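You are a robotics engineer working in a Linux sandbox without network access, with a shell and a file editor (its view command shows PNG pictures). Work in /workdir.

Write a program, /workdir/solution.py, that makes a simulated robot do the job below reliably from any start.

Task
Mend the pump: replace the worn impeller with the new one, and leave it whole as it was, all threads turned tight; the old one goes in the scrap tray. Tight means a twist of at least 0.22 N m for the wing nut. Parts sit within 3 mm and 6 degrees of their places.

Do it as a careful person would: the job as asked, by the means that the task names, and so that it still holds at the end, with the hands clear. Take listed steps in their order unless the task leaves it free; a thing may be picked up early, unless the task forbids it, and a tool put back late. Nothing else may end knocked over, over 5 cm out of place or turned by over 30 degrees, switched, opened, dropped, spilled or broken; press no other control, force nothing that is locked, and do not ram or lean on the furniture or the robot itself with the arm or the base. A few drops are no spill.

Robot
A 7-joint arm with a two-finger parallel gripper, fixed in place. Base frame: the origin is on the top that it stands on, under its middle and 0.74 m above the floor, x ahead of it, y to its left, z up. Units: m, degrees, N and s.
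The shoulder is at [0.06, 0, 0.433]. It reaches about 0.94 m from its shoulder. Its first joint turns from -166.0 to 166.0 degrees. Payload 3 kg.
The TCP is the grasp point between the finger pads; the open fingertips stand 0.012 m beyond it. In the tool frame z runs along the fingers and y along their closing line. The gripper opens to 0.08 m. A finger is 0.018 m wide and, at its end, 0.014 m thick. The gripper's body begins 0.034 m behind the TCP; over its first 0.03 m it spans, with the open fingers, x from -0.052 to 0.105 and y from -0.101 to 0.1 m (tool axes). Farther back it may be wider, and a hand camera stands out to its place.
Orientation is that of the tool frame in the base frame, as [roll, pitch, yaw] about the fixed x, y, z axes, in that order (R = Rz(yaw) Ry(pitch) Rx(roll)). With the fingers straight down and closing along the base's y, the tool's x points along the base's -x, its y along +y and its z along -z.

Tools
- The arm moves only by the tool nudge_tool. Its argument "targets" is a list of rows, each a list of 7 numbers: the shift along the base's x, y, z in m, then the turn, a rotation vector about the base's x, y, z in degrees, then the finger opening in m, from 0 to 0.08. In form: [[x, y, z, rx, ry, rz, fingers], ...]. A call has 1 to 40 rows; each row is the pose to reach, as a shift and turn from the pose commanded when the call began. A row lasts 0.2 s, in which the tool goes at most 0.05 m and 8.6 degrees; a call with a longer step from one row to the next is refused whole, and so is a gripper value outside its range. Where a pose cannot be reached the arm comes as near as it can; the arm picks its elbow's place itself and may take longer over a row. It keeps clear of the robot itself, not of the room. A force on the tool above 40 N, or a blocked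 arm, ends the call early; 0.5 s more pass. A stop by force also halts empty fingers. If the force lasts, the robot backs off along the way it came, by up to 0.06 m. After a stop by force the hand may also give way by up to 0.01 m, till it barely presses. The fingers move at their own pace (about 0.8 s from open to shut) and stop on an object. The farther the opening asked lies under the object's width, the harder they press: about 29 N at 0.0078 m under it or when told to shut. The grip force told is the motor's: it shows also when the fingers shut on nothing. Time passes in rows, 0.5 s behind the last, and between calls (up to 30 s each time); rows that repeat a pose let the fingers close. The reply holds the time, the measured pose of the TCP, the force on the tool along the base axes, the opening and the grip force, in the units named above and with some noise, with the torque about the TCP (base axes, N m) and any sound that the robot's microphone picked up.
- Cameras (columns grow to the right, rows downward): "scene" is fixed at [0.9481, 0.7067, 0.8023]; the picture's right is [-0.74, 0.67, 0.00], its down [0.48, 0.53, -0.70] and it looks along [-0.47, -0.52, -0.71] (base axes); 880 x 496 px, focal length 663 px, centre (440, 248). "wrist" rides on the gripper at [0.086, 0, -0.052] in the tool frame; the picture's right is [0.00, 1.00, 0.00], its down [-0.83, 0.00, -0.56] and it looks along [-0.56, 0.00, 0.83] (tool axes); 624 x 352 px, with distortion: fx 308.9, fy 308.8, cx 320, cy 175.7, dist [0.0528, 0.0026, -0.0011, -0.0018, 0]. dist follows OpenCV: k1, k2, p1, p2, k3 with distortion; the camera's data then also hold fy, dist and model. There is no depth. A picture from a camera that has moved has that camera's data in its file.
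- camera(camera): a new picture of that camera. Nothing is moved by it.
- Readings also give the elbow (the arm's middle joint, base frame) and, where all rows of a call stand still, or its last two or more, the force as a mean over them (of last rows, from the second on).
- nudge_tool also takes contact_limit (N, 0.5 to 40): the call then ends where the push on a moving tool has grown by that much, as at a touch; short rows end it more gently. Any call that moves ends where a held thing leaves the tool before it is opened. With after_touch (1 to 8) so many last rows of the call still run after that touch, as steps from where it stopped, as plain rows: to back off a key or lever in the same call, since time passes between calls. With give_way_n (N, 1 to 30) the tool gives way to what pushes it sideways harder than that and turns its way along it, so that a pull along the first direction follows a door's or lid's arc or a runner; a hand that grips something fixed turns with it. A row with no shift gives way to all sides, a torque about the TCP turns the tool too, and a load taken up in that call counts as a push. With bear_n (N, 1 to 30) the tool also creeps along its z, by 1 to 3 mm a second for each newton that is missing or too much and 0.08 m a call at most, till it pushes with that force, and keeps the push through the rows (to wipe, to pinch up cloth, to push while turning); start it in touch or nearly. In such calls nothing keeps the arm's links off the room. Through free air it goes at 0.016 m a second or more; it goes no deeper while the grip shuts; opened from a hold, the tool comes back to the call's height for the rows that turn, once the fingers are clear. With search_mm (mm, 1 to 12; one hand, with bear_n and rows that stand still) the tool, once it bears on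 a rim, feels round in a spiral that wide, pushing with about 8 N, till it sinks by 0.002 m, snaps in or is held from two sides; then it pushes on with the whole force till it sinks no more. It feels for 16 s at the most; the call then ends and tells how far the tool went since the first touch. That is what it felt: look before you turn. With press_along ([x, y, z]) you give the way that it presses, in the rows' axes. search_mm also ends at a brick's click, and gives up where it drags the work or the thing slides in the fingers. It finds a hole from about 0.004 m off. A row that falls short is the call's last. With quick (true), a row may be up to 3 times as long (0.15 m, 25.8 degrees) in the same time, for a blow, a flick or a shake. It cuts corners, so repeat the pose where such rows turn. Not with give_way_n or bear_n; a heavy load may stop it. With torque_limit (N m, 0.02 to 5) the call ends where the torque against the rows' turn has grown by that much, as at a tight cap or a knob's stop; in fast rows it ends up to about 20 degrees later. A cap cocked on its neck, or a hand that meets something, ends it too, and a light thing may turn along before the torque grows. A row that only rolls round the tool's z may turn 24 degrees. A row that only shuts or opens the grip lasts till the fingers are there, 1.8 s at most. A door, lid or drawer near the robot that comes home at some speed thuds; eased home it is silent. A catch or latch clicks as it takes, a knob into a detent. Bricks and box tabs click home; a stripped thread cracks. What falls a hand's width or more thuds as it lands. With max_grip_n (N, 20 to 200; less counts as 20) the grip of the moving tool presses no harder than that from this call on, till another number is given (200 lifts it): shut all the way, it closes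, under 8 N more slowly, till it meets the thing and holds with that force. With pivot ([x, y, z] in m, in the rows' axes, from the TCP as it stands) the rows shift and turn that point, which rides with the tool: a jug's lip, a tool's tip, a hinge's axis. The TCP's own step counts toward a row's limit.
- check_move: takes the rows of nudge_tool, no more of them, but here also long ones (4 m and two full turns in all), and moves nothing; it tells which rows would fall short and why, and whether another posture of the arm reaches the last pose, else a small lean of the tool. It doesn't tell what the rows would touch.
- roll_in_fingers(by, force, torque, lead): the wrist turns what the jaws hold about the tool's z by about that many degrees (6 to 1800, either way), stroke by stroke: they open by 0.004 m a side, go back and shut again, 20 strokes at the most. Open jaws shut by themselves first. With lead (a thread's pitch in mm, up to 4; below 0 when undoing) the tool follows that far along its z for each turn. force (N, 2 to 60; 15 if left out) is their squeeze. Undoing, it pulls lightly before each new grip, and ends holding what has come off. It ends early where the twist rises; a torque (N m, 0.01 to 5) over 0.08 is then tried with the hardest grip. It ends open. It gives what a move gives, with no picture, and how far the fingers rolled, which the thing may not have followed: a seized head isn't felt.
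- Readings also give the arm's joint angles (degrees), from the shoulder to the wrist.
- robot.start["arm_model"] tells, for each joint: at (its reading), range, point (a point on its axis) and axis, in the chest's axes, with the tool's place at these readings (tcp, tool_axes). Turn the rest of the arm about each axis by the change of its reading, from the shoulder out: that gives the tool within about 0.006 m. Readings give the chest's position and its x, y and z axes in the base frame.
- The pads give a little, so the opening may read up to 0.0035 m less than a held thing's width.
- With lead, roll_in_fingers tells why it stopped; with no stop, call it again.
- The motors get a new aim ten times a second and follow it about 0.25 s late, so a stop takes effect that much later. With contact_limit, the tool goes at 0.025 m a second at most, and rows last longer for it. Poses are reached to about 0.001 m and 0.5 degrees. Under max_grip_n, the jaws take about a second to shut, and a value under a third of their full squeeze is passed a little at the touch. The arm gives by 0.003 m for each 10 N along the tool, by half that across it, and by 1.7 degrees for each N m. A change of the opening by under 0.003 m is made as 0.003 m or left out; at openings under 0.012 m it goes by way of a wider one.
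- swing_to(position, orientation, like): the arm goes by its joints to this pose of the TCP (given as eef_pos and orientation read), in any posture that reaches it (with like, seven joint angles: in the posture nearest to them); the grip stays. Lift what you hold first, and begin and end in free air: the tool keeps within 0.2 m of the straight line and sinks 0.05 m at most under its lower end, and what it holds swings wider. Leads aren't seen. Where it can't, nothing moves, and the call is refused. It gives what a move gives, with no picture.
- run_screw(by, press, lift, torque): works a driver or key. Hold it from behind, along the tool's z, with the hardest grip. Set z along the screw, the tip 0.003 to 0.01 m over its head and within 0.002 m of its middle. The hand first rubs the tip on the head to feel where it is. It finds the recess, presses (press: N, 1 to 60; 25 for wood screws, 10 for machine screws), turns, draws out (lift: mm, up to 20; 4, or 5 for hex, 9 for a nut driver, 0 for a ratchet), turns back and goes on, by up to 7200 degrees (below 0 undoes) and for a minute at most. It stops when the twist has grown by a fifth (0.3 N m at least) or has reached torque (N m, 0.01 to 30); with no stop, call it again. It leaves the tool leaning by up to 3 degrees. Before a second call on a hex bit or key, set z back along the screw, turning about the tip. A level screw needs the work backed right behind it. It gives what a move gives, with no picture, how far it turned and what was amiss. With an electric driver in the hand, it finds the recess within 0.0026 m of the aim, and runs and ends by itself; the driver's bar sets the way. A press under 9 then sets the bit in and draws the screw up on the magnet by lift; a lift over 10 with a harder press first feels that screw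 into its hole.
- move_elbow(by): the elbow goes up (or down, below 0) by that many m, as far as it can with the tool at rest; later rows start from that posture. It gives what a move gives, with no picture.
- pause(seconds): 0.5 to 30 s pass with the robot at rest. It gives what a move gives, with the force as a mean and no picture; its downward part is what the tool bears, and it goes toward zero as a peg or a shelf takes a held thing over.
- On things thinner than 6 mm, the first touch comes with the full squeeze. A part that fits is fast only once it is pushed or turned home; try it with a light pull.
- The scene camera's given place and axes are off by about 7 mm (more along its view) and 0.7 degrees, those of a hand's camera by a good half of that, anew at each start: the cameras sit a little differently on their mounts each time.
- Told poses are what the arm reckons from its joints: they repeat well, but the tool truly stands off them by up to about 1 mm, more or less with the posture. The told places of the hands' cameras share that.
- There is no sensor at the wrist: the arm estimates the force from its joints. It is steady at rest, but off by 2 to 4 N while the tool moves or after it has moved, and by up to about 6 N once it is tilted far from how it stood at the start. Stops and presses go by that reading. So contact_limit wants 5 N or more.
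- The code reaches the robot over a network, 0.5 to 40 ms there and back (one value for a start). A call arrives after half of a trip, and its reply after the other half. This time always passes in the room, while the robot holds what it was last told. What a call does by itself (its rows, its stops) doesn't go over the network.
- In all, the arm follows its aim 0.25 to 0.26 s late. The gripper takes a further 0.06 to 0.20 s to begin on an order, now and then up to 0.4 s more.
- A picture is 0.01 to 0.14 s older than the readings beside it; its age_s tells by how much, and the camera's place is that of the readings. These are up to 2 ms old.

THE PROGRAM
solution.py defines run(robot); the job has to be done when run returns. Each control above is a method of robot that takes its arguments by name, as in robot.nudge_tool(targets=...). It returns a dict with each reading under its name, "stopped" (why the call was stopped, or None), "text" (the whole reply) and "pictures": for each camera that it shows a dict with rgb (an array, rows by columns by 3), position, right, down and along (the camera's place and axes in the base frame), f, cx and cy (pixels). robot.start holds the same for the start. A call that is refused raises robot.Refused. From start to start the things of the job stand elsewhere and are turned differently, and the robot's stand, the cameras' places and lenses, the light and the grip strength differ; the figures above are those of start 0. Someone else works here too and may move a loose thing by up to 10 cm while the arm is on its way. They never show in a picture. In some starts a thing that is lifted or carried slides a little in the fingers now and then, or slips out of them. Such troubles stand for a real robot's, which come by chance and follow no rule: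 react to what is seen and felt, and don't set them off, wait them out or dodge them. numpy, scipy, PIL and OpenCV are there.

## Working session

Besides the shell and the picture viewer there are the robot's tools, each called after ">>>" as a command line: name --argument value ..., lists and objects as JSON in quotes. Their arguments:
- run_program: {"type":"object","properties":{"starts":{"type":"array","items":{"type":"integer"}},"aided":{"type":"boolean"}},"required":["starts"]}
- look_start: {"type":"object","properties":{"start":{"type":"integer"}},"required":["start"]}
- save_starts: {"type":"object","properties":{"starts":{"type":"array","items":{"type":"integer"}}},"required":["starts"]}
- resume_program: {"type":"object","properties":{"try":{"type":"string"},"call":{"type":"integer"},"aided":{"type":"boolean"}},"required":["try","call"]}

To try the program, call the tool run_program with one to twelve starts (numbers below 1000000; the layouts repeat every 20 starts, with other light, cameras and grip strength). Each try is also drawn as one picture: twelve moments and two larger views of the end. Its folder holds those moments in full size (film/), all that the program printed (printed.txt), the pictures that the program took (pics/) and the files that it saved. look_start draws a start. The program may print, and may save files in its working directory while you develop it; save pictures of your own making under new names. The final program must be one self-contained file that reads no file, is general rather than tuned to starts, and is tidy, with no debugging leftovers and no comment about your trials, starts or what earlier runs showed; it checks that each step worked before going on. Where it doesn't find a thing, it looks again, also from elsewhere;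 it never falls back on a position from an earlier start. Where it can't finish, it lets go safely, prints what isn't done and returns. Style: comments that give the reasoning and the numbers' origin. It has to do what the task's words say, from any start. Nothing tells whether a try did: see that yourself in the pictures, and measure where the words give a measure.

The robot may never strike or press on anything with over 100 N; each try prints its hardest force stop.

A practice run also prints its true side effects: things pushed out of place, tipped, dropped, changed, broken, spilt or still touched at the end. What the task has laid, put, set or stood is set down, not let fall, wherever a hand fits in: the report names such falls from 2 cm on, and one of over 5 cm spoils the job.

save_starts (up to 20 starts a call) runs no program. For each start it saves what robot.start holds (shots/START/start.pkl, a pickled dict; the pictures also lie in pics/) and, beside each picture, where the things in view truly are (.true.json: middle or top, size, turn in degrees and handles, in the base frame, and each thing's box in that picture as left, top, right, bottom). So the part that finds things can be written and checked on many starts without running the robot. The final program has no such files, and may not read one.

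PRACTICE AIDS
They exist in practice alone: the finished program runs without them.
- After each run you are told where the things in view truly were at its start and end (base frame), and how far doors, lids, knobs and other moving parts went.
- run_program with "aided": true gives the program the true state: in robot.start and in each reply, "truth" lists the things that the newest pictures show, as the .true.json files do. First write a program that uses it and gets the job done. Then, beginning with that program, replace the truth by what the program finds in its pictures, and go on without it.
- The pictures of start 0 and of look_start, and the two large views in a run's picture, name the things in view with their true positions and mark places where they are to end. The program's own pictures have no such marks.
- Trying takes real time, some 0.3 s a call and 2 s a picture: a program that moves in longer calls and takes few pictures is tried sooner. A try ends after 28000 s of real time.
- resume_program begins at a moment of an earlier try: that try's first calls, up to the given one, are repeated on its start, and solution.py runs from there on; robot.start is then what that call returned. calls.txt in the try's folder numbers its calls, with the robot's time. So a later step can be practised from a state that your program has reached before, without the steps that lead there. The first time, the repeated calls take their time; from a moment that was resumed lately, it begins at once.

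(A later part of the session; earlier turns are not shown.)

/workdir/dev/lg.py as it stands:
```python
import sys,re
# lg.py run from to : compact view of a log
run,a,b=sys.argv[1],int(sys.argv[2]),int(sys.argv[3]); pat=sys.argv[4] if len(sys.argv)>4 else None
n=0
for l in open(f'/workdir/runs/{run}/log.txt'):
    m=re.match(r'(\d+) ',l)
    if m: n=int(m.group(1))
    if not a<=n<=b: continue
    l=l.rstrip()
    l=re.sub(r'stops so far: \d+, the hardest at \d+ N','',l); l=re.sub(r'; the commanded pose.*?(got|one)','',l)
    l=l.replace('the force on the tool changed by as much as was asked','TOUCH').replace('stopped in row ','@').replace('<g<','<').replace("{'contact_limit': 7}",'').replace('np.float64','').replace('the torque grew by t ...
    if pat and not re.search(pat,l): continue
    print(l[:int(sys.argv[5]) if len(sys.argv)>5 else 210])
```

>>> run_program --starts '[0,1,2,3,4,5,6,7,12,15,17,19]' --aided true

```text
start 0: the program ran to its end; ended at 1167 s after 712 calls; force stops 2, the hardest at 66 N; side effects: none; picture: runs/014_start0/film.png
truly, at the start (base frame, m): new impeller middle [0.493, 0.064, 0.01], turned -174.0 degrees; impeller cup middle [0.48, 0.17, 0.076], turned 180.0 degrees; clamp yoke middle [0.48, 0.156, 0.105], turned 180.0 degrees; wing nut middle [0.48, 0.114, 0.109], turned 180.0 degrees; wing nut middle [0.529, 0.198, 0.109], turned 180.0 degrees; wing nut middle [0.432, 0.198, 0.109], turned 180.0 degrees; pump scrap top [0.81, 0.15, 0.004], turned 180.0 degrees
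truly, at the end (base frame, m): impeller cup middle [0.481, 0.17, 0.076], turned -154.0 degrees; clamp yoke middle [0.493, 0.163, 0.104], turned -120.0 degrees; wing nut middle [0.48, 0.114, 0.109], turned -143.0 degrees; wing nut middle [0.529, 0.198, 0.109], turned 178.0 degrees; wing nut middle [0.432, 0.198, 0.109], turned -175.0 degrees; worn impeller middle [0.811, 0.148, 0.014], turned 146.0 degrees; pump scrap top [0.811, 0.15, 0.004], turned -180.0 degrees; pump leaflet middle [0.409, -0.127, 0.133], turned -167.0 degrees; scrap tray middle [0.811, 0.15, 0.015], turned -180.0 degrees
The pump is mended.

start 1: the program ran to its end; ended at 1173 s after 736 calls; force stops 1, the hardest at 40 N; side effects: none; picture: runs/014_start1/film.png
truly, at the start (base frame, m): new impeller middle [0.244, 0.119, 0.01], turned 36.0 degrees; impeller cup middle [0.48, 0.07, 0.076], turned 180.0 degrees; clamp yoke middle [0.48, 0.056, 0.105], turned 180.0 degrees; wing nut middle [0.48, 0.014, 0.109], turned -180.0 degrees; wing nut middle [0.528, 0.098, 0.109], turned -180.0 degrees; wing nut middle [0.432, 0.098, 0.109], turned -180.0 degrees; pump scrap top [0.81, 0.05, 0.004], turned 180.0 degrees; pump leaflet middle [0.611, -0.294, 0.133], turned 178.0 degrees; wire spool middle [0.418, -0.477, 0.323], turned -125.0 degrees
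truly, at the end (base frame, m): impeller cup middle [0.481, 0.07, 0.076], turned -180.0 degrees; clamp yoke middle [0.493, 0.063, 0.104], turned -120.0 degrees; wing nut middle [0.48, 0.014, 0.109], turned 157.0 degrees; wing nut middle [0.528, 0.098, 0.109], turned 168.0 degrees; wing nut middle [0.432, 0.098, 0.109], turned -143.0 degrees; worn impeller middle [0.814, 0.05, 0.014], turned -161.0 degrees; pump scrap top [0.811, 0.05, 0.004], turned 180.0 degrees; pump leaflet middle [0.611, -0.294, 0.133], turned 178.0 degrees; scrap tray middle [0.811, 0.05, 0.015], turned 180.0 degrees
The pump is mended.

start 2: the program ran to its end; ended at 958 s after 610 calls; force stops 0; side effects: none; picture: runs/014_start2/film.png
truly, at the start (base frame, m): new impeller middle [0.283, 0.202, 0.01], turned -150.0 degrees; impeller cup middle [0.48, 0.07, 0.076], turned 180.0 degrees; clamp yoke middle [0.48, 0.056, 0.105], turned 180.0 degrees; wing nut middle [0.48, 0.014, 0.109], turned 180.0 degrees; wing nut middle [0.529, 0.098, 0.109], turned 180.0 degrees; wing nut middle [0.432, 0.098, 0.109], turned 180.0 degrees; pump scrap top [0.81, 0.05, 0.004], turned 180.0 degrees
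truly, at the end (base frame, m): impeller cup middle [0.481, 0.07, 0.076], turned 180.0 degrees; clamp yoke middle [0.493, 0.062, 0.104], turned -120.0 degrees; wing nut middle [0.746, 0.139, 0.009], turned -85.0 degrees; wing nut middle [0.529, 0.098, 0.109], turned 167.0 degrees; wing nut middle [0.536, -0.075, 0.009], turned 59.0 degrees; worn impeller middle [0.81, 0.048, 0.014], turned -162.0 degrees; pump scrap top [0.811, 0.05, 0.004], turned 180.0 degrees; pump leaflet middle [0.485, -0.239, 0.133], turned 173.0 degrees; penetrating oil can middle [0.62, -0.49, 0.381], turned 0.0 degrees; scrap tray middle [0.811, 0.05, 0.015], turned 180.0 degrees
Stopped: the second wing nut could not be taken from the bench. Not done: tighten the second wing nut; tighten the third wing nut.

start 3: the program ran to its end; ended at 550 s after 346 calls; force stops 4, the hardest at 40 N; side effects: none; picture: runs/014_start3/film.png
truly, at the start (base frame, m): new impeller middle [0.484, -0.076, 0.01], turned -50.0 degrees; impeller cup middle [0.43, 0.12, 0.076], turned 180.0 degrees; clamp yoke middle [0.43, 0.106, 0.105], turned 180.0 degrees; wing nut middle [0.43, 0.064, 0.109], turned -180.0 degrees; wing nut middle [0.478, 0.148, 0.109], turned -180.0 degrees; wing nut middle [0.382, 0.148, 0.109], turned -180.0 degrees; pump scrap top [0.76, 0.1, 0.004], turned 180.0 degrees; pump leaflet middle [0.471, -0.241, 0.133], turned 178.0 degrees; wire spool middle [0.368, -0.427, 0.323], turned -125.0 degrees; penetrating oil can middle [0.57, -0.44, 0.381], turned 0.0 degrees; lid middle [0.57, -0.44, 0.453], turned 0.0 degrees
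truly, at the end (base frame, m): new impeller middle [0.43, 0.12, 0.076], turned 0.0 degrees; impeller cup middle [0.635, 0.205, 0.016], turned -175.0 degrees; clamp yoke middle [0.596, -0.044, 0.012], turned 162.0 degrees; wing nut middle [0.725, -0.051, 0.009], turned -72.0 degrees; wing nut middle [0.63, 0.119, 0.009], turned -55.0 degrees; wing nut middle [0.711, 0.004, 0.009], turned -96.0 degrees; worn impeller middle [0.761, 0.104, 0.014], turned 143.0 degrees; pump scrap top [0.761, 0.1, 0.004], turned 180.0 degrees; pump leaflet middle [0.471, -0.241, 0.133], turned 178.0 degrees; scrap tray middle [0.761, 0.1, 0.015], turned 180.0 degrees
Stopped: the hand was stopped on its way up. Not done: fit the new impeller; fit the cup; fit the yoke; tighten the first wing nut; tighten the second wing nut; tighten the third wing nut.

start 4: the program ran to its end; ended at 1230 s after 776 calls; force stops 0; side effects: none; picture: runs/014_start4/film.png
truly, at the start (base frame, m): new impeller middle [0.319, 0.151, 0.01], turned 9.0 degrees; impeller cup middle [0.48, 0.12, 0.076], turned 180.0 degrees; clamp yoke middle [0.48, 0.106, 0.105], turned 180.0 degrees; wing nut middle [0.48, 0.064, 0.109], turned 180.0 degrees; wing nut middle [0.529, 0.148, 0.109], turned 180.0 degrees; wing nut middle [0.432, 0.148, 0.109], turned 180.0 degrees; pump scrap top [0.81, 0.1, 0.004], turned 180.0 degrees; pump leaflet middle [0.403, -0.16, 0.133], turned -176.0 degrees
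truly, at the end (base frame, m): impeller cup middle [0.481, 0.12, 0.076], turned -120.0 degrees; clamp yoke middle [0.493, 0.112, 0.104], turned -120.0 degrees; wing nut middle [0.48, 0.064, 0.109], turned 165.0 degrees; wing nut middle [0.529, 0.148, 0.109], turned 172.0 degrees; wing nut middle [0.432, 0.148, 0.109], turned -4.0 degrees; worn impeller middle [0.808, 0.097, 0.014], turned 142.0 degrees; pump scrap top [0.811, 0.1, 0.004], turned 180.0 degrees; pump leaflet middle [0.403, -0.16, 0.133], turned -176.0 degrees; scrap tray middle [0.811, 0.1, 0.015], turned 180.0 degrees
The pump is mended.

start 5: the program ran to its end; ended at 661 s after 406 calls; force stops 1, the hardest at 40 N; side effects: none; picture: runs/014_start5/film.png
truly, at the start (base frame, m): new impeller middle [0.277, 0.025, 0.01], turned 138.0 degrees; impeller cup middle [0.48, 0.07, 0.076], turned 180.0 degrees; clamp yoke middle [0.48, 0.056, 0.105], turned 180.0 degrees; wing nut middle [0.48, 0.014, 0.109], turned 180.0 degrees; wing nut middle [0.529, 0.098, 0.109], turned 180.0 degrees; wing nut middle [0.432, 0.098, 0.109], turned 180.0 degrees; pump scrap top [0.81, 0.05, 0.004], turned 180.0 degrees
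truly, at the end (base frame, m): impeller cup middle [0.481, 0.07, 0.076], turned 180.0 degrees; clamp yoke middle [0.468, 0.064, 0.104], turned 120.0 degrees; wing nut middle [0.535, -0.085, 0.009], turned 58.0 degrees; wing nut middle [0.529, 0.043, 0.109], turned -113.0 degrees; wing nut middle [0.676, 0.18, 0.009], turned -51.0 degrees; worn impeller middle [0.814, 0.05, 0.014], turned -161.0 degrees; pump scrap top [0.81, 0.05, 0.004], turned 180.0 degrees; pump leaflet middle [0.587, -0.254, 0.133], turned -173.0 degrees; scrap tray middle [0.81, 0.05, 0.015], turned 180.0 degrees
Stopped: the hand has no room to take the first wing nut. Not done: tighten the first wing nut; tighten the second wing nut; tighten the third wing nut.

start 6: the program ran to its end; ended at 669 s after 420 calls; force stops 0; side effects: impeller new is still touched; picture: runs/014_start6/film.png
truly, at the start (base frame, m): new impeller middle [0.34, 0.243, 0.01], turned 87.0 degrees; impeller cup middle [0.29, 0.389, 0.076], turned -135.0 degrees; clamp yoke middle [0.3, 0.379, 0.105], turned -135.0 degrees; wing nut middle [0.33, 0.349, 0.109], turned -135.0 degrees; wing nut middle [0.304, 0.443, 0.109], turned -135.0 degrees; wing nut middle [0.236, 0.374, 0.109], turned -135.0 degrees; pump scrap top [0.537, 0.608, 0.004], turned -135.0 degrees
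truly, at the end (base frame, m): new impeller middle [0.568, 0.43, 0.317], turned 125.0 degrees; impeller cup middle [0.407, 0.548, 0.016], turned -122.0 degrees; clamp yoke middle [0.494, 0.439, 0.012], turned -157.0 degrees; wing nut middle [0.411, 0.622, 0.009], turned -7.0 degrees; wing nut middle [0.354, 0.601, 0.009], turned -3.0 degrees; wing nut middle [0.428, 0.322, 0.009], turned 109.0 degrees; worn impeller middle [0.552, 0.6, 0.014], turned -69.0 degrees; pump scrap top [0.538, 0.609, 0.004], turned -135.0 degrees; pump leaflet middle [0.534, 0.176, 0.133], turned -125.0 degrees; scrap tray middle [0.538, 0.609, 0.015], turned -135.0 degrees; penetrating oil can middle [0.785, 0.092, 0.381], turned 45.0 degrees
Stopped: the new impeller is not to be seen. Not done: fit the new impeller; fit the cup; fit the yoke; tighten the first wing nut; tighten the second wing nut; tighten the third wing nut.

start 7: the program ran to its end; ended at 1184 s after 751 calls; force stops 0; side effects: none; picture: runs/014_start7/film.png
truly, at the start (base frame, m): new impeller middle [0.182, 0.474, 0.01], turned -173.0 degrees; impeller cup middle [0.29, 0.389, 0.076], turned -135.0 degrees; clamp yoke middle [0.3, 0.379, 0.105], turned -135.0 degrees; wing nut middle [0.329, 0.349, 0.109], turned -135.0 degrees; wing nut middle [0.304, 0.443, 0.109], turned -135.0 degrees; wing nut middle [0.236, 0.374, 0.109], turned -135.0 degrees; pump scrap top [0.537, 0.608, 0.004], turned -135.0 degrees; pump leaflet middle [0.517, 0.187, 0.133], turned -132.0 degrees; wire spool middle [0.633, -0.042, 0.323], turned -80.0 degrees; penetrating oil can middle [0.785, 0.092, 0.381], turned 45.0 degrees; lid middle [0.785, 0.092, 0.453], turned 45.0 degrees
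truly, at the end (base frame, m): impeller cup middle [0.29, 0.389, 0.076], turned -135.0 degrees; clamp yoke middle [0.286, 0.375, 0.104], turned 165.0 degrees; wing nut middle [0.329, 0.349, 0.109], turned -106.0 degrees; wing nut middle [0.304, 0.443, 0.109], turned -144.0 degrees; wing nut middle [0.236, 0.374, 0.109], turned -139.0 degrees; worn impeller middle [0.538, 0.607, 0.014], turned -113.0 degrees; pump scrap top [0.538, 0.608, 0.004], turned -135.0 degrees; pump leaflet middle [0.517, 0.187, 0.133], turned -132.0 degrees; scrap tray middle [0.538, 0.608, 0.015], turned -135.0 degrees
The pump is mended.

start 12: the program ran to its end; ended at 593 s after 367 calls; force stops 0; side effects: impeller new is still touched; picture: runs/014_start12/film.png
truly, at the start (base frame, m): new impeller middle [0.265, -0.348, 0.01], turned -117.0 degrees; impeller cup middle [0.389, -0.29, 0.076], turned 135.0 degrees; clamp yoke middle [0.379, -0.3, 0.105], turned 135.0 degrees; wing nut middle [0.349, -0.33, 0.109], turned 135.0 degrees; wing nut middle [0.443, -0.304, 0.109], turned 135.0 degrees; wing nut middle [0.374, -0.236, 0.109], turned 135.0 degrees; pump scrap top [0.608, -0.537, 0.004], turned 135.0 degrees; wire spool middle [-0.042, -0.633, 0.323], turned -170.0 degrees; penetrating oil can middle [0.092, -0.785, 0.381], turned -45.0 degrees; pump leaflet middle [0.264, -0.568, 0.133], turned 131.0 degrees
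truly, at the end (base frame, m): new impeller middle [0.347, -0.543, 0.33], turned -58.0 degrees; impeller cup middle [0.457, -0.492, 0.016], turned 129.0 degrees; clamp yoke middle [0.579, -0.387, 0.012], turned 145.0 degrees; wing nut middle [0.488, -0.559, 0.009], turned 45.0 degrees; wing nut middle [0.52, -0.457, 0.009], turned -97.0 degrees; wing nut middle [0.386, -0.47, 0.009], turned 42.0 degrees; worn impeller middle [0.61, -0.543, 0.014], turned 151.0 degrees; pump scrap top [0.609, -0.538, 0.004], turned 135.0 degrees; pump leaflet middle [0.264, -0.568, 0.133], turned 131.0 degrees; penetrating oil can middle [0.092, -0.785, 0.381], turned -45.0 degrees; scrap tray middle [0.609, -0.538, 0.015], turned 135.0 degrees; wire spool middle [-0.042, -0.633, 0.323], turned -170.0 degrees
Stopped: the hand has no room to take the new impeller. Not done: fit the new impeller; fit the cup; fit the yoke; tighten the first wing nut; tighten the second wing nut; tighten the third wing nut.

start 15: the program ran to its end; ended at 489 s after 308 calls; force stops 0; side effects: none; picture: runs/014_start15/film.png
truly, at the start (base frame, m): new impeller middle [0.064, -0.23, 0.01], turned 173.0 degrees; impeller cup middle [0.07, -0.48, 0.076], turned 90.0 degrees; clamp yoke middle [0.056, -0.48, 0.105], turned 90.0 degrees; wing nut middle [0.014, -0.48, 0.109], turned 90.0 degrees; wing nut middle [0.098, -0.528, 0.109], turned 90.0 degrees; wing nut middle [0.098, -0.431, 0.109], turned 90.0 degrees; pump scrap top [0.05, -0.81, 0.004], turned 90.0 degrees; pump leaflet middle [-0.174, -0.433, 0.133], turned 94.0 degrees
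truly, at the end (base frame, m): new impeller middle [0.064, -0.23, 0.01], turned 173.0 degrees; impeller cup middle [0.01, -0.641, 0.016], turned 101.0 degrees; clamp yoke middle [0.111, -0.682, 0.012], turned 95.0 degrees; wing nut middle [0.185, -0.59, 0.009], turned -85.0 degrees; worn impeller middle [0.185, -0.405, 0.01], turned 2.0 degrees; pump scrap top [0.05, -0.812, 0.004], turned 90.0 degrees; pump leaflet middle [-0.174, -0.433, 0.133], turned 94.0 degrees
Stopped: the scrap tray is out of reach. Not done: put the worn impeller in the scrap tray; fit the new impeller; fit the cup; fit the yoke; tighten the first wing nut; tighten the second wing nut; tighten the third wing nut.

start 17: the program ran to its end; ended at 1164 s after 712 calls; force stops 0; side effects: none; picture: runs/014_start17/film.png
truly, at the start (base frame, m): new impeller middle [0.356, 0.092, 0.01], turned -113.0 degrees; impeller cup middle [0.361, 0.318, 0.076], turned -135.0 degrees; clamp yoke middle [0.371, 0.308, 0.105], turned -135.0 degrees; wing nut middle [0.4, 0.279, 0.109], turned -135.0 degrees; wing nut middle [0.375, 0.372, 0.109], turned -135.0 degrees; wing nut middle [0.306, 0.304, 0.109], turned -135.0 degrees; pump scrap top [0.608, 0.538, 0.004], turned -135.0 degrees; wire spool middle [0.648, -0.168, 0.323], turned -176.0 degrees; wire spool middle [0.591, -0.224, 0.323], turned 162.0 degrees; wire spool middle [0.537, -0.279, 0.323], turned -157.0 degrees; pump leaflet middle [0.669, 0.167, 0.133], turned -140.0 degrees; penetrating oil can middle [0.856, 0.021, 0.381], turned 45.0 degrees; lid middle [0.856, 0.021, 0.453], turned 45.0 degrees
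truly, at the end (base frame, m): impeller cup middle [0.361, 0.318, 0.076], turned -132.0 degrees; clamp yoke middle [0.358, 0.304, 0.104], turned 168.0 degrees; wing nut middle [0.4, 0.279, 0.109], turned -165.0 degrees; wing nut middle [0.375, 0.372, 0.109], turned -154.0 degrees; wing nut middle [0.306, 0.304, 0.109], turned 27.0 degrees; worn impeller middle [0.609, 0.537, 0.014], turned -123.0 degrees; pump scrap top [0.609, 0.538, 0.004], turned -135.0 degrees; pump leaflet middle [0.669, 0.167, 0.133], turned -140.0 degrees; scrap tray middle [0.609, 0.538, 0.015], turned -135.0 degrees
The pump is mended.

start 19: the program ran to its end; ended at 1186 s after 736 calls; force stops 0; side effects: none; picture: runs/014_start19/film.png
truly, at the start (base frame, m): new impeller middle [0.237, 0.187, 0.01], turned -95.0 degrees; impeller cup middle [0.43, 0.07, 0.076], turned 180.0 degrees; clamp yoke middle [0.43, 0.056, 0.105], turned 180.0 degrees; wing nut middle [0.43, 0.014, 0.109], turned 180.0 degrees; wing nut middle [0.479, 0.098, 0.109], turned 180.0 degrees; wing nut middle [0.382, 0.098, 0.109], turned 180.0 degrees; pump scrap top [0.76, 0.05, 0.004], turned 180.0 degrees; pump leaflet middle [0.401, -0.21, 0.133], turned -171.0 degrees; wire spool middle [0.368, -0.477, 0.323], turned -125.0 degrees; wire spool middle [0.29, -0.477, 0.323], turned 139.0 degrees; wire spool middle [0.209, -0.477, 0.323], turned 117.0 degrees
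truly, at the end (base frame, m): impeller cup middle [0.43, 0.07, 0.076], turned 180.0 degrees; clamp yoke middle [0.418, 0.063, 0.104], turned 120.0 degrees; wing nut middle [0.43, 0.014, 0.109], turned 157.0 degrees; wing nut middle [0.479, 0.098, 0.109], turned 169.0 degrees; wing nut middle [0.382, 0.098, 0.109], turned 173.0 degrees; worn impeller middle [0.76, 0.054, 0.014], turned -161.0 degrees; pump scrap top [0.761, 0.05, 0.004], turned 180.0 degrees; pump leaflet middle [0.401, -0.21, 0.133], turned -171.0 degrees; scrap tray middle [0.761, 0.05, 0.015], turned 180.0 degrees
The pump is mended.
```

```bash
cd /workdir; for s in 0 1 2 3 4 5 6 7 12 15 17 19; do echo "== $s"; grep -h 'SLIPPED\|find_again\|run_down (\|passed its limit\|REFUSED\|blocked\|crack\|thud' runs/014_start$s/log.txt | sed 's/stops so far.*//' | cut -c1-230; done
```

```text
== 0
95 144s travel<go<park<take_off [680.5, 204.5, 159.8] y153.6 l-1 F [-1, -2, 0] T -0.03 w0.0 j [101, -14, 39, -126]  heard: thud stopped in row 5: the held thing left the tool; the commanded pose is now the measured one
   >> SLIPPED
96 146s jaws<find_again [680.3, 204.6, 159.7] y153.6 l-1 F [0, -2, -1] T 0.06 w79.9 j [101, -14, 39, -126] 
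98 152s travel<look_from_above<locate<find_again [641.0, 190.7, 342.0] y18.3 l20 F [2, -1, -1] T -0.04 w79.9 j [89, 0, 82, 0] 
99 153s travel<look_from_above<locate<find_again [641.1, 190.7, 342.1] y18.3 l20 F [2, -2, -1] T -0.14 w79.9 j [89, 0, 82, 0] 
100 PIC wrist picture<look_from_above<locate<find_again wing nut(663, 205, 9) y-49.0 t0
   >> find_again ('first wing nut', '[663.6, 204.4, 0.0] y130.9')
347 578s feel_to<lower<height_error<fit [479.9, 169.9, 98.3] y150.1 l0 F [1, -1, 0] T 0.06 w16.2 j [141, -27, 10, -107] {'contact_limit': 7} 
349 581s press<height_error<fit [480.7, 169.9, 98.5] y150.1 l0 F [1, -1, 0] T 0.05 w16.2 j [141, -27, 11, -107]  
   >> run_down ('first wing nut', 6.041, 0.59, 0.0149)
   >> run_down ('second wing nut', 6.032, 0.6, 0.0149)
   >> run_down ('third wing nut', 6.03, 0.64, 0.0149)
== 1
284 454s jaws<close_on<reach_for<lift_off [480.4, 69.8, 87.9] y30.0 l0 F [0, 0, 1] T -0.12 w57.8 j [140, 63, 16, -67]  
   >> run_down ('first wing nut', 6.036, 0.6, 0.0147)
   >> run_down ('second wing nut', 6.044, 0.62, 0.0149)
   >> run_down ('third wing nut', 6.031, 0.74, 0.0147)
== 2
   >> run_down ('first wing nut', 6.052, 0.75, 0.0149)
== 3
341 544s feel_to<lower<height_error<fit [429.7, 120.0, 98.3] y-30.1 l-0 F [2, 1, 1] T 0.01 w15.7 j [153, 16, 2, 35] {'contact_limit': 7} 
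342 545s feel_to<lower<height_error<fit [429.5, 120.0, 98.4] y-30.1 l-0 F [2, 2, 2] T 0.12 w15.7 j [153, 16, 2, 35] {'contact_limit': 7} 
344 548s press<height_error<fit [429.6, 120.1, 98.4] y-30.1 l-0 F [2, 1, 2] T 0.01 w15.7 j [153, 16, 2, 35]  
345 548s rise<height_error<fit [429.6, 120.0, 98.3] y-30.1 l-0 F [1, 1, 2] T 0.13 w15.7 j [153, 16, 2, 35]  
== 4
   >> run_down ('first wing nut', 6.053, 0.76, 0.0147)
   >> run_down ('second wing nut', 6.045, 0.73, 0.0147)
   >> run_down ('third wing nut', 6.041, 0.74, 0.0149)
== 5
   >> SLIPPED
93 140s jaws<find_again [528.2, 98.2, 136.7] y146.9 l0 F [0, 0, 0] T 0.07 w80.0 j [138, -29, 19, -113] 
95 146s travel<look_from_above<locate<find_again [569.7, 106.8, 329.4] y11.5 l34 F [0, 2, -1] T 0.05 w80.0 j [100, -10, 91, 9] 
96 147s travel<look_from_above<locate<find_again [569.7, 106.9, 328.6] y11.7 l34 F [0, 2, 0] T 0.0 w80.0 j [100, -10, 91, 9] 
97 PIC wrist picture<look_from_above<locate<find_again wing nut(529, 98, 115) y-53.0 t0
   >> find_again ('first wing nut', '[467.8, -11.8, 0.0] y175.3')
347 561s press<height_error<fit [480.3, 69.5, 98.3] y89.7 l0 F [-2, -1, 9] T -0.15 w16.1 j [144, -42, 10, -48]  
== 6
== 7
   >> run_down ('first wing nut', 6.036, 0.72, 0.0147)
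   >> run_down ('second wing nut', 6.034, 0.82, 0.0147)
   >> run_down ('third wing nut', 6.033, 0.68, 0.0147)
== 12
== 15
== 17
   >> run_down ('first wing nut', 6.034, 0.74, 0.0149)
   >> run_down ('second wing nut', 6.036, 0.64, 0.0149)
   >> run_down ('third wing nut', 6.035, 0.68, 0.0149)
== 19
   >> run_down ('first wing nut', 6.036, 0.76, 0.0147)
   >> run_down ('second wing nut', 6.044, 0.78, 0.0147)
   >> run_down ('third wing nut', 6.045, 0.73, 0.0147)
```

```bash
cd /workdir && echo 0; sed 's/; the commanded.*//' runs/014_start0/log.txt | sed -n '/^345 /,/^351 /p' | cut -c1-330; echo 1;  sed -n '/^282 /,/^286 /p' runs/014_start1/log.txt | cut -c1-330; echo 3; sed -n '/^331 /,/^346 /p' runs/014_start3/log.txt | cut -c1-330; echo 5; sed -n '/^88 /,/^93 /p;/^344 /,/^348 /p' runs/014_start5/log.txt | cut -c1-330
```

```text
0
345 575s feel_to<lower<height_error<fit [479.8, 169.7, 101.8] y150.1 l0 F [1, -1, 0] T 0.02 w16.2 j [141, -26, 11, -108] {'contact_limit': 7}
346 577s feel_to<lower<height_error<fit [480.6, 170.4, 98.2] y150.1 l0 F [1, -2, 0] T 0.14 w16.2 j [141, -27, 11, -107] {'contact_limit': 7} stopped in row 8: the force on the tool changed by as much as was asked
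347 578s feel_to<lower<height_error<fit [479.9, 169.9, 98.3] y150.1 l0 F [1, -1, 0] T 0.06 w16.2 j [141, -27, 10, -107] {'contact_limit': 7} stops so far: 1, the hardest at 40 N stopped in row 3: the force on the tool passed its limit at 40 N (the readings are from after the stop)
348 580s press<height_error<fit [480.3, 170.0, 98.1] y150.1 l0 F [-8, -4, 24] T 0.0 w16.2 j [141, -27, 10, -107]  stops so far: 1, the hardest at 40 N
349 581s press<height_error<fit [480.7, 169.9, 98.5] y150.1 l0 F [1, -1, 0] T 0.05 w16.2 j [141, -27, 11, -107]  stops so far: 2, the hardest at 66 N stopped in row 2: the force on the tool passed its limit at 66 N (the readings are from after the stop)
350 582s rise<height_error<fit [479.5, 169.5, 127.7] y150.1 l0 F [0, -2, -1] T -0.04 w16.2 j [143, -24, 14, -110]  stops so far: 2, the hardest at 66 N
   >> height_error ('new impeller', np.float64(0.5))
351 583s jaws<take<pick_up<fit [479.6, 169.5, 127.5] y150.1 l0 F [0, -2, -1] T -0.02 w79.9 j [143, -24, 14, -110]  stops so far: 2, the hardest at 66 N
1
282 450s travel<go<reach_for<lift_off [480.4, 70.2, 122.4] y30.0 l0 F [1, 1, 0] T 0.09 w75.2 j [146, 36, 12, -47] 
283 453s feel_to<reach_for<lift_off<take_off [480.6, 69.5, 87.9] y30.0 l0 F [0, 0, 0] T -0.09 w75.2 j [140, 63, 16, -66] {'contact_limit': 7}
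284 454s jaws<close_on<reach_for<lift_off [480.4, 69.8, 87.9] y30.0 l0 F [0, 0, 1] T -0.12 w57.8 j [140, 63, 16, -67]  stops so far: 1, the hardest at 40 N stopped in row 1: the force on the tool passed its limit at 40 N (the readings are from after the stop); the commanded pose is now the measured one
   >> close_on ('cup', True, '[480.2, 69.7, 60.0] y-0.1', [0.2, 0.0, 27.9])
285 458s draw_off<lift_off<take_off [480.3, 70.5, 123.1] y30.0 l0 F [0, -1, -5] T 0.01 w57.8 j [143, 60, 22, -64] {'contact_limit': 30} stops so far: 1, the hardest at 40 N
286 460s rise<travel<go<park [480.2, 69.4, 160.3] y30.0 l0 F [-1, 0, -4] T 0.0 w57.8 j [146, 51, 24, -57]  stops so far: 1, the hardest at 40 N
3
331 531s press<insert<fit [430.2, 120.1, 82.8] y-30.1 l-0 F [1, 2, 8] T 0.2 w44.8 j [152, 16, 0, 35] 
332 532s press<insert<fit [430.2, 120.1, 82.7] y-30.1 l-0 F [-2, -3, 22] T 0.12 w44.8 j [152, 16, 0, 35] 
333 533s press<insert<fit [430.2, 120.1, 82.7] y-30.2 l-0 F [4, -1, 2] T 0.16 w44.8 j [152, 16, 0, 35] 
334 535s press<insert<fit [430.3, 120.2, 82.5] y-30.1 l-0 F [-5, -2, 22] T 0.07 w44.8 j [152, 16, 0, 35] 
335 536s press<insert<fit [430.2, 120.2, 82.5] y-30.2 l-0 F [4, -2, 2] T -0.03 w44.8 j [152, 16, 0, 35] 
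   >> insert ('new impeller', True)
336 536s jaws<let_go<fit [429.5, 120.3, 82.7] y-30.2 l0 F [1, 0, 1] T 0.26 w59.9 j [151, 16, 0, 34] 
337 537s rise<let_go<fit [429.0, 119.7, 132.7] y-30.1 l0 F [1, 0, 0] T 0.09 w59.9 j [155, 14, 7, 37] 
338 538s jaws<height_error<fit [429.1, 119.5, 132.8] y-30.1 l-0 F [1, 0, 1] T -0.09 w15.7 j [155, 14, 7, 37] 
339 540s height_error<fit [429.9, 119.7, 119.8] y-30.2 l-0 F [3, -1, 0] T 0.08 w15.7 j [154, 15, 5, 36] 
340 542s feel_to<lower<height_error<fit [429.8, 120.0, 102.2] y-30.1 l-0 F [1, 0, 0] T 0.05 w15.7 j [153, 16, 2, 35] {'contact_limit': 7}
341 544s feel_to<lower<height_error<fit [429.7, 120.0, 98.3] y-30.1 l-0 F [2, 1, 1] T 0.01 w15.7 j [153, 16, 2, 35] {'contact_limit': 7} stops so far: 1, the hardest at 40 N stopped in row 6: the force on the tool passed its limit at 40 N (the readings are from after the stop); the commanded pose is now the measured one
342 545s feel_to<lower<height_error<fit [429.5, 120.0, 98.4] y-30.1 l-0 F [2, 2, 2] T 0.12 w15.7 j [153, 16, 2, 35] {'contact_limit': 7} stops so far: 2, the hardest at 40 N stopped in row 4: the force on the tool passed its limit at 40 N (the readings are from after the stop); the commanded pose is now the measured one
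343 546s press<height_error<fit [429.6, 120.1, 98.2] y-30.1 l-0 F [-6, 0, 28] T 0.1 w15.7 j [153, 16, 2, 35]  stops so far: 2, the hardest at 40 N
344 548s press<height_error<fit [429.6, 120.1, 98.4] y-30.1 l-0 F [2, 1, 2] T 0.01 w15.7 j [153, 16, 2, 35]  stops so far: 3, the hardest at 40 N stopped in row 2: the force on the tool passed its limit at 40 N (the readings are from after the stop); the commanded pose is now the measured one
345 548s rise<height_error<fit [429.6, 120.0, 98.3] y-30.1 l-0 F [1, 1, 2] T 0.13 w15.7 j [153, 16, 2, 35]  stops so far: 4, the hardest at 40 N stopped in row 1: the force on the tool passed its limit at 40 N (the readings are from after the stop); the commanded pose is now the measured one
346 550s rise<stand_back [429.6, 119.8, 249.9] y-30.1 l-0 F [2, -1, 1] T 0.19 w15.7 j [158, -4, 28, 51]  stops so far: 4, the hardest at 40 N
5
88 132s jaws<close_on<regrip<unscrew [528.3, 97.7, 119.8] y-33.0 l0 F [0, 1, 0] T 0.09 w14.3 j [138, 21, 15, 29] 
   >> close_on ('first wing nut', True, '[528.2, 97.9, 105.8] y-55.5', [0.1, 0.0, 14.0])
89 134s roll<unscrew<lift_off<take_off [528.5, 97.8, 120.0] y147.0 l0 F [-1, 0, 0] T 0.03 w14.3 j [137, -31, 17, -112] 
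90 135s lifts<unscrew<lift_off<take_off [528.6, 97.7, 123.0] y146.9 l0 F [0, 2, -1] T -0.07 w14.3 j [137, -31, 17, -112] 
91 136s lifts<unscrew<lift_off<take_off [528.4, 97.7, 120.4] y146.8 l0 F [2, 1, 1] T 0.02 w14.3 j [137, -31, 17, -112] 
92 138s draw_off<unscrew<lift_off<take_off [528.2, 98.0, 137.0] y146.9 l0 F [-1, 0, 0] T 0.04 w0.0 j [138, -29, 19, -113] {'contact_limit': 30} stopped in row 9: the held thing left the tool; the commanded pose is now the measured one
   >> SLIPPED
93 140s jaws<find_again [528.2, 98.2, 136.7] y146.9 l0 F [0, 0, 0] T 0.07 w80.0 j [138, -29, 19, -113] 
344 557s feel_to<lower<height_error<fit [480.1, 69.7, 98.3] y89.7 l0 F [0, 1, 0] T 0.02 w16.1 j [144, -42, 10, -48] {'contact_limit': 7} stopped in row 7: the force on the tool changed by as much as was asked; the commanded pose now lies on the row's line, as far along as the tool got
345 558s feel_to<lower<height_error<fit [480.4, 69.6, 98.3] y89.7 l0 F [1, 1, 0] T -0.02 w16.1 j [144, -42, 10, -48] {'contact_limit': 7} stopped in row 2: the force on the tool changed by as much as was asked; the commanded pose now lies on the row's line, as far along as the tool got
346 560s press<height_error<fit [480.3, 69.6, 98.1] y89.7 l0 F [-7, -1, 27] T -0.05 w16.1 j [144, -42, 10, -48] 
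347 561s press<height_error<fit [480.3, 69.5, 98.3] y89.7 l0 F [-2, -1, 9] T -0.15 w16.1 j [144, -42, 10, -48]  stops so far: 1, the hardest at 40 N stopped in row 2: the force on the tool passed its limit at 40 N (the readings are from after the stop); the commanded pose is now the measured one
348 562s rise<height_error<fit [479.6, 69.1, 127.5] y89.7 l0 F [2, 1, -2] T 0.02 w16.1 j [146, -37, 13, -52]  stops so far: 1, the hardest at 40 N
```

```bash
cd /workdir && echo 2; python dev/lg.py 014_start2 520 575 '' 200 | tail -62
```

```text
2
526 PIC watch<take<do_up
527 845s rise<travel<look_from_above<locate [536.0, -74.7, 329.9] y81.0 l-0 F [1, 1, -2] T -0.14 w79.7 j [138, 2, 44, -91]
528 848s travel<look_from_above<locate<watch [578.5, -81.7, 330.7] y-9.2 l34 F [2, 0, -1] T 0.15 w79.7 j [99, -7, 91, 6]
529 849s travel<look_from_above<locate<watch [578.4, -81.8, 328.9] y-9.0 l34 F [2, 1, -2] T 0.16 w79.7 j [99, -7, 91, 6]
530 PIC look_from_above<locate<watch
   >> locate ('second wing nut', '[536.3, -75.1, 0.0] y-121.6')
   >> watch ('second wing nut', False, '[536.3, -75.1, 0.0] y-121.6')
531 850s jaws<take<do_up [578.3, -81.9, 329.0] y-9.0 l34 F [2, 1, -2] T 0.15 w79.7 j [99, -7, 91, 6]
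532 853s travel<go<watch<take [536.4, -75.1, 103.9] y81.2 l-0 F [1, 1, -1] T -0.01 w79.7 j [134, -47, 20, -56]
533 854s travel<go<watch<take [536.5, -75.6, 104.2] y81.0 l-0 F [1, 1, -1] T -0.08 w79.7 j [137, -9, 12, -83] {'by': 0.2} out of reach, approached as far as the arm can: row 1
534 855s travel<go<watch<take [536.4, -75.5, 104.0] y81.0 l0 F [1, 1, -1] T -0.08 w79.7 j [137, -9, 12, -83]
535 PIC watch<take<do_up
536 858s rise<travel<look_from_above<locate [536.2, -75.1, 330.1] y81.0 l-0 F [1, 2, -2] T -0.13 w79.7 j [138, 0, 44, -90]
537 861s travel<look_from_above<locate<watch [578.6, -81.9, 330.0] y-9.1 l34 F [1, 0, -1] T 0.05 w79.7 j [99, -2, 91, 1]
538 862s travel<look_from_above<locate<watch [578.0, -81.6, 329.3] y-8.9 l34 F [1, 1, -1] T 0.17 w79.7 j [99, -2, 90, 1]
539 PIC look_from_above<locate<watch
   >> locate ('second wing nut', '[536.4, -74.9, 0.0] y-122.1')
   >> watch ('second wing nut', False, '[536.4, -74.9, 0.0] y-122.1')
540 862s jaws<take<do_up [578.0, -81.6, 329.3] y-8.9 l34 F [1, 1, -1] T 0.16 w79.7 j [99, -2, 90, 1]
541 866s travel<go<watch<take [536.6, -75.1, 104.3] y80.5 l0 F [1, 0, 0] T -0.08 w79.7 j [135, -30, 15, -67]
542 866s travel<go<watch<take [536.6, -74.9, 103.4] y80.4 l0 F [1, 1, 0] T 0.05 w79.7 j [135, -30, 15, -66]
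543 PIC watch<take<do_up
544 869s rise<travel<look_from_above<locate [536.0, -75.1, 330.3] y80.3 l0 F [1, 1, -2] T -0.17 w79.7 j [138, 2, 44, -91]
545 872s travel<look_from_above<locate<watch [578.1, -81.7, 330.1] y-9.1 l34 F [1, 1, -3] T 0.1 w79.7 j [99, -9, 91, 8]
546 873s travel<look_from_above<locate<watch [577.9, -81.8, 329.8] y-8.9 l34 F [2, 1, -3] T 0.14 w79.7 j [99, -9, 91, 8]
547 PIC look_from_above<locate<watch
   >> locate ('second wing nut', '[536.6, -75.2, 0.0] y-121.9')
   >> watch ('second wing nut', False, '[536.6, -75.2, 0.0] y-121.9')
548 873s jaws<take<do_up [577.9, -81.8, 329.8] y-8.9 l34 F [2, 1, -3] T 0.14 w79.7 j [99, -9, 91, 8]
549 876s travel<go<watch<take [537.2, -74.6, 103.7] y80.9 l-0 F [0, 0, 0] T 0.02 w79.7 j [133, -50, 22, -54]
550 878s travel<go<watch<take [537.0, -75.8, 104.1] y80.6 l-0 F [2, 1, 0] T -0.02 w79.7 j [135, -29, 16, -68] {'by': 0.2} out of reach, approached as far as the arm can: row 1
551 879s travel<go<watch<take [537.1, -75.3, 104.1] y80.7 l-0 F [2, 1, 0] T -0.01 w79.7 j [135, -29, 16, -67]
552 PIC watch<take<do_up
553 881s rise<travel<look_from_above<locate [536.2, -74.9, 329.8] y80.7 l-0 F [1, 1, -2] T -0.12 w79.7 j [138, 2, 44, -91]
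554 884s travel<look_from_above<locate<watch [578.0, -81.4, 329.9] y-8.8 l34 F [1, 2, -2] T 0.15 w79.7 j [99, -9, 91, 8]
555 885s travel<look_from_above<locate<watch [578.2, -81.6, 329.0] y-8.9 l34 F [1, 1, -2] T 0.17 w79.7 j [99, -9, 91, 8]
556 PIC look_from_above<locate<watch
   >> locate ('second wing nut', '[536.5, -74.8, 0.0] y-122.3')
   >> watch ('second wing nut', False, '[536.5, -74.8, 0.0] y-122.3')
557 886s jaws<take<do_up [578.2, -81.6, 329.1] y-8.9 l34 F [1, 1, -2] T 0.18 w79.7 j [99, -9, 91, 8]
558 889s travel<go<watch<take [536.3, -74.5, 103.6] y80.4 l0 F [1, 2, -1] T 0.14 w79.7 j [133, -50, 22, -53]
559 890s travel<go<watch<take [536.4, -74.4, 103.9] y80.1 l0 F [1, 1, -2] T -0.08 w79.7 j [135, -30, 16, -66] {'by': 0.2} out of reach, approached as far as the arm can: row 1
560 891s travel<go<watch<take [536.4, -74.8, 103.9] y80.1 l0 F [1, 1, -2] T -0.08 w79.7 j [135, -31, 16, -66]
561 PIC watch<take<do_up
562 893s rise<travel<look_from_above<locate [536.2, -74.4, 330.7] y80.2 l0 F [1, 0, -2] T 0.05 w79.7 j [138, 2, 44, -91]
563 896s travel<look_from_above<locate<watch [578.5, -81.1, 330.6] y-8.9 l34 F [1, 2, -2] T 0.13 w79.7 j [99, -9, 91, 8]
564 897s travel<look_from_above<locate<watch [578.4, -81.2, 329.2] y-8.8 l34 F [1, 0, -2] T 0.07 w79.7 j [99, -10, 91, 8]
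565 PIC look_from_above<locate<watch
   >> locate ('second wing nut', '[536.4, -75.2, 0.0] y-122.8')
   >> watch ('second wing nut', False, '[536.4, -75.2, 0.0] y-122.8')
566 898s jaws<take<do_up [578.4, -81.2, 329.3] y-8.8 l34 F [1, 0, -2] T 0.07 w79.7 j [99, -10, 91, 8]
567 901s travel<go<watch<take [537.0, -75.3, 103.8] y79.9 l-0 F [1, 1, -1] T 0.07 w79.7 j [133, -50, 22, -52]
568 902s travel<go<watch<take [536.2, -76.5, 103.7] y79.5 l-0 F [2, 2, -2] T -0.03 w79.7 j [135, -29, 15, -66] {'by': 0.2} out of reach, approached as far as the arm can: row 1
569 903s travel<go<watch<take [536.5, -75.6, 104.0] y79.6 l-0 F [1, 1, -2] T -0.03 w79.7 j [135, -29, 15, -66]
570 PIC watch<take<do_up
571 905s rise<travel<look_from_above<locate [536.1, -75.7, 330.5] y79.6 l-0 F [1, 1, -2] T -0.05 w79.7 j [138, 2, 44, -90]
572 908s travel<look_from_above<locate<watch [578.4, -82.0, 330.1] y-9.1 l34 F [1, 1, -3] T 0.12 w79.7 j [99, -9, 91, 7]
573 909s travel<look_from_above<locate<watch [578.1, -82.1, 328.8] y-8.8 l34 F [1, 0, -3] T 0.13 w79.7 j [99, -9, 91, 7]
574 PIC look_from_above<locate<watch
   >> locate ('second wing nut', '[536.6, -74.9, 0.0] y-122.3')
   >> watch ('second wing nut', False, '[536.6, -74.9, 0.0] y-122.3')
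575 910s jaws<take<do_up [578.1, -82.1, 329.0] y-8.8 l34 F [1, 0, -3] T 0.14 w79.7 j [99, -9, 91, 7]
```

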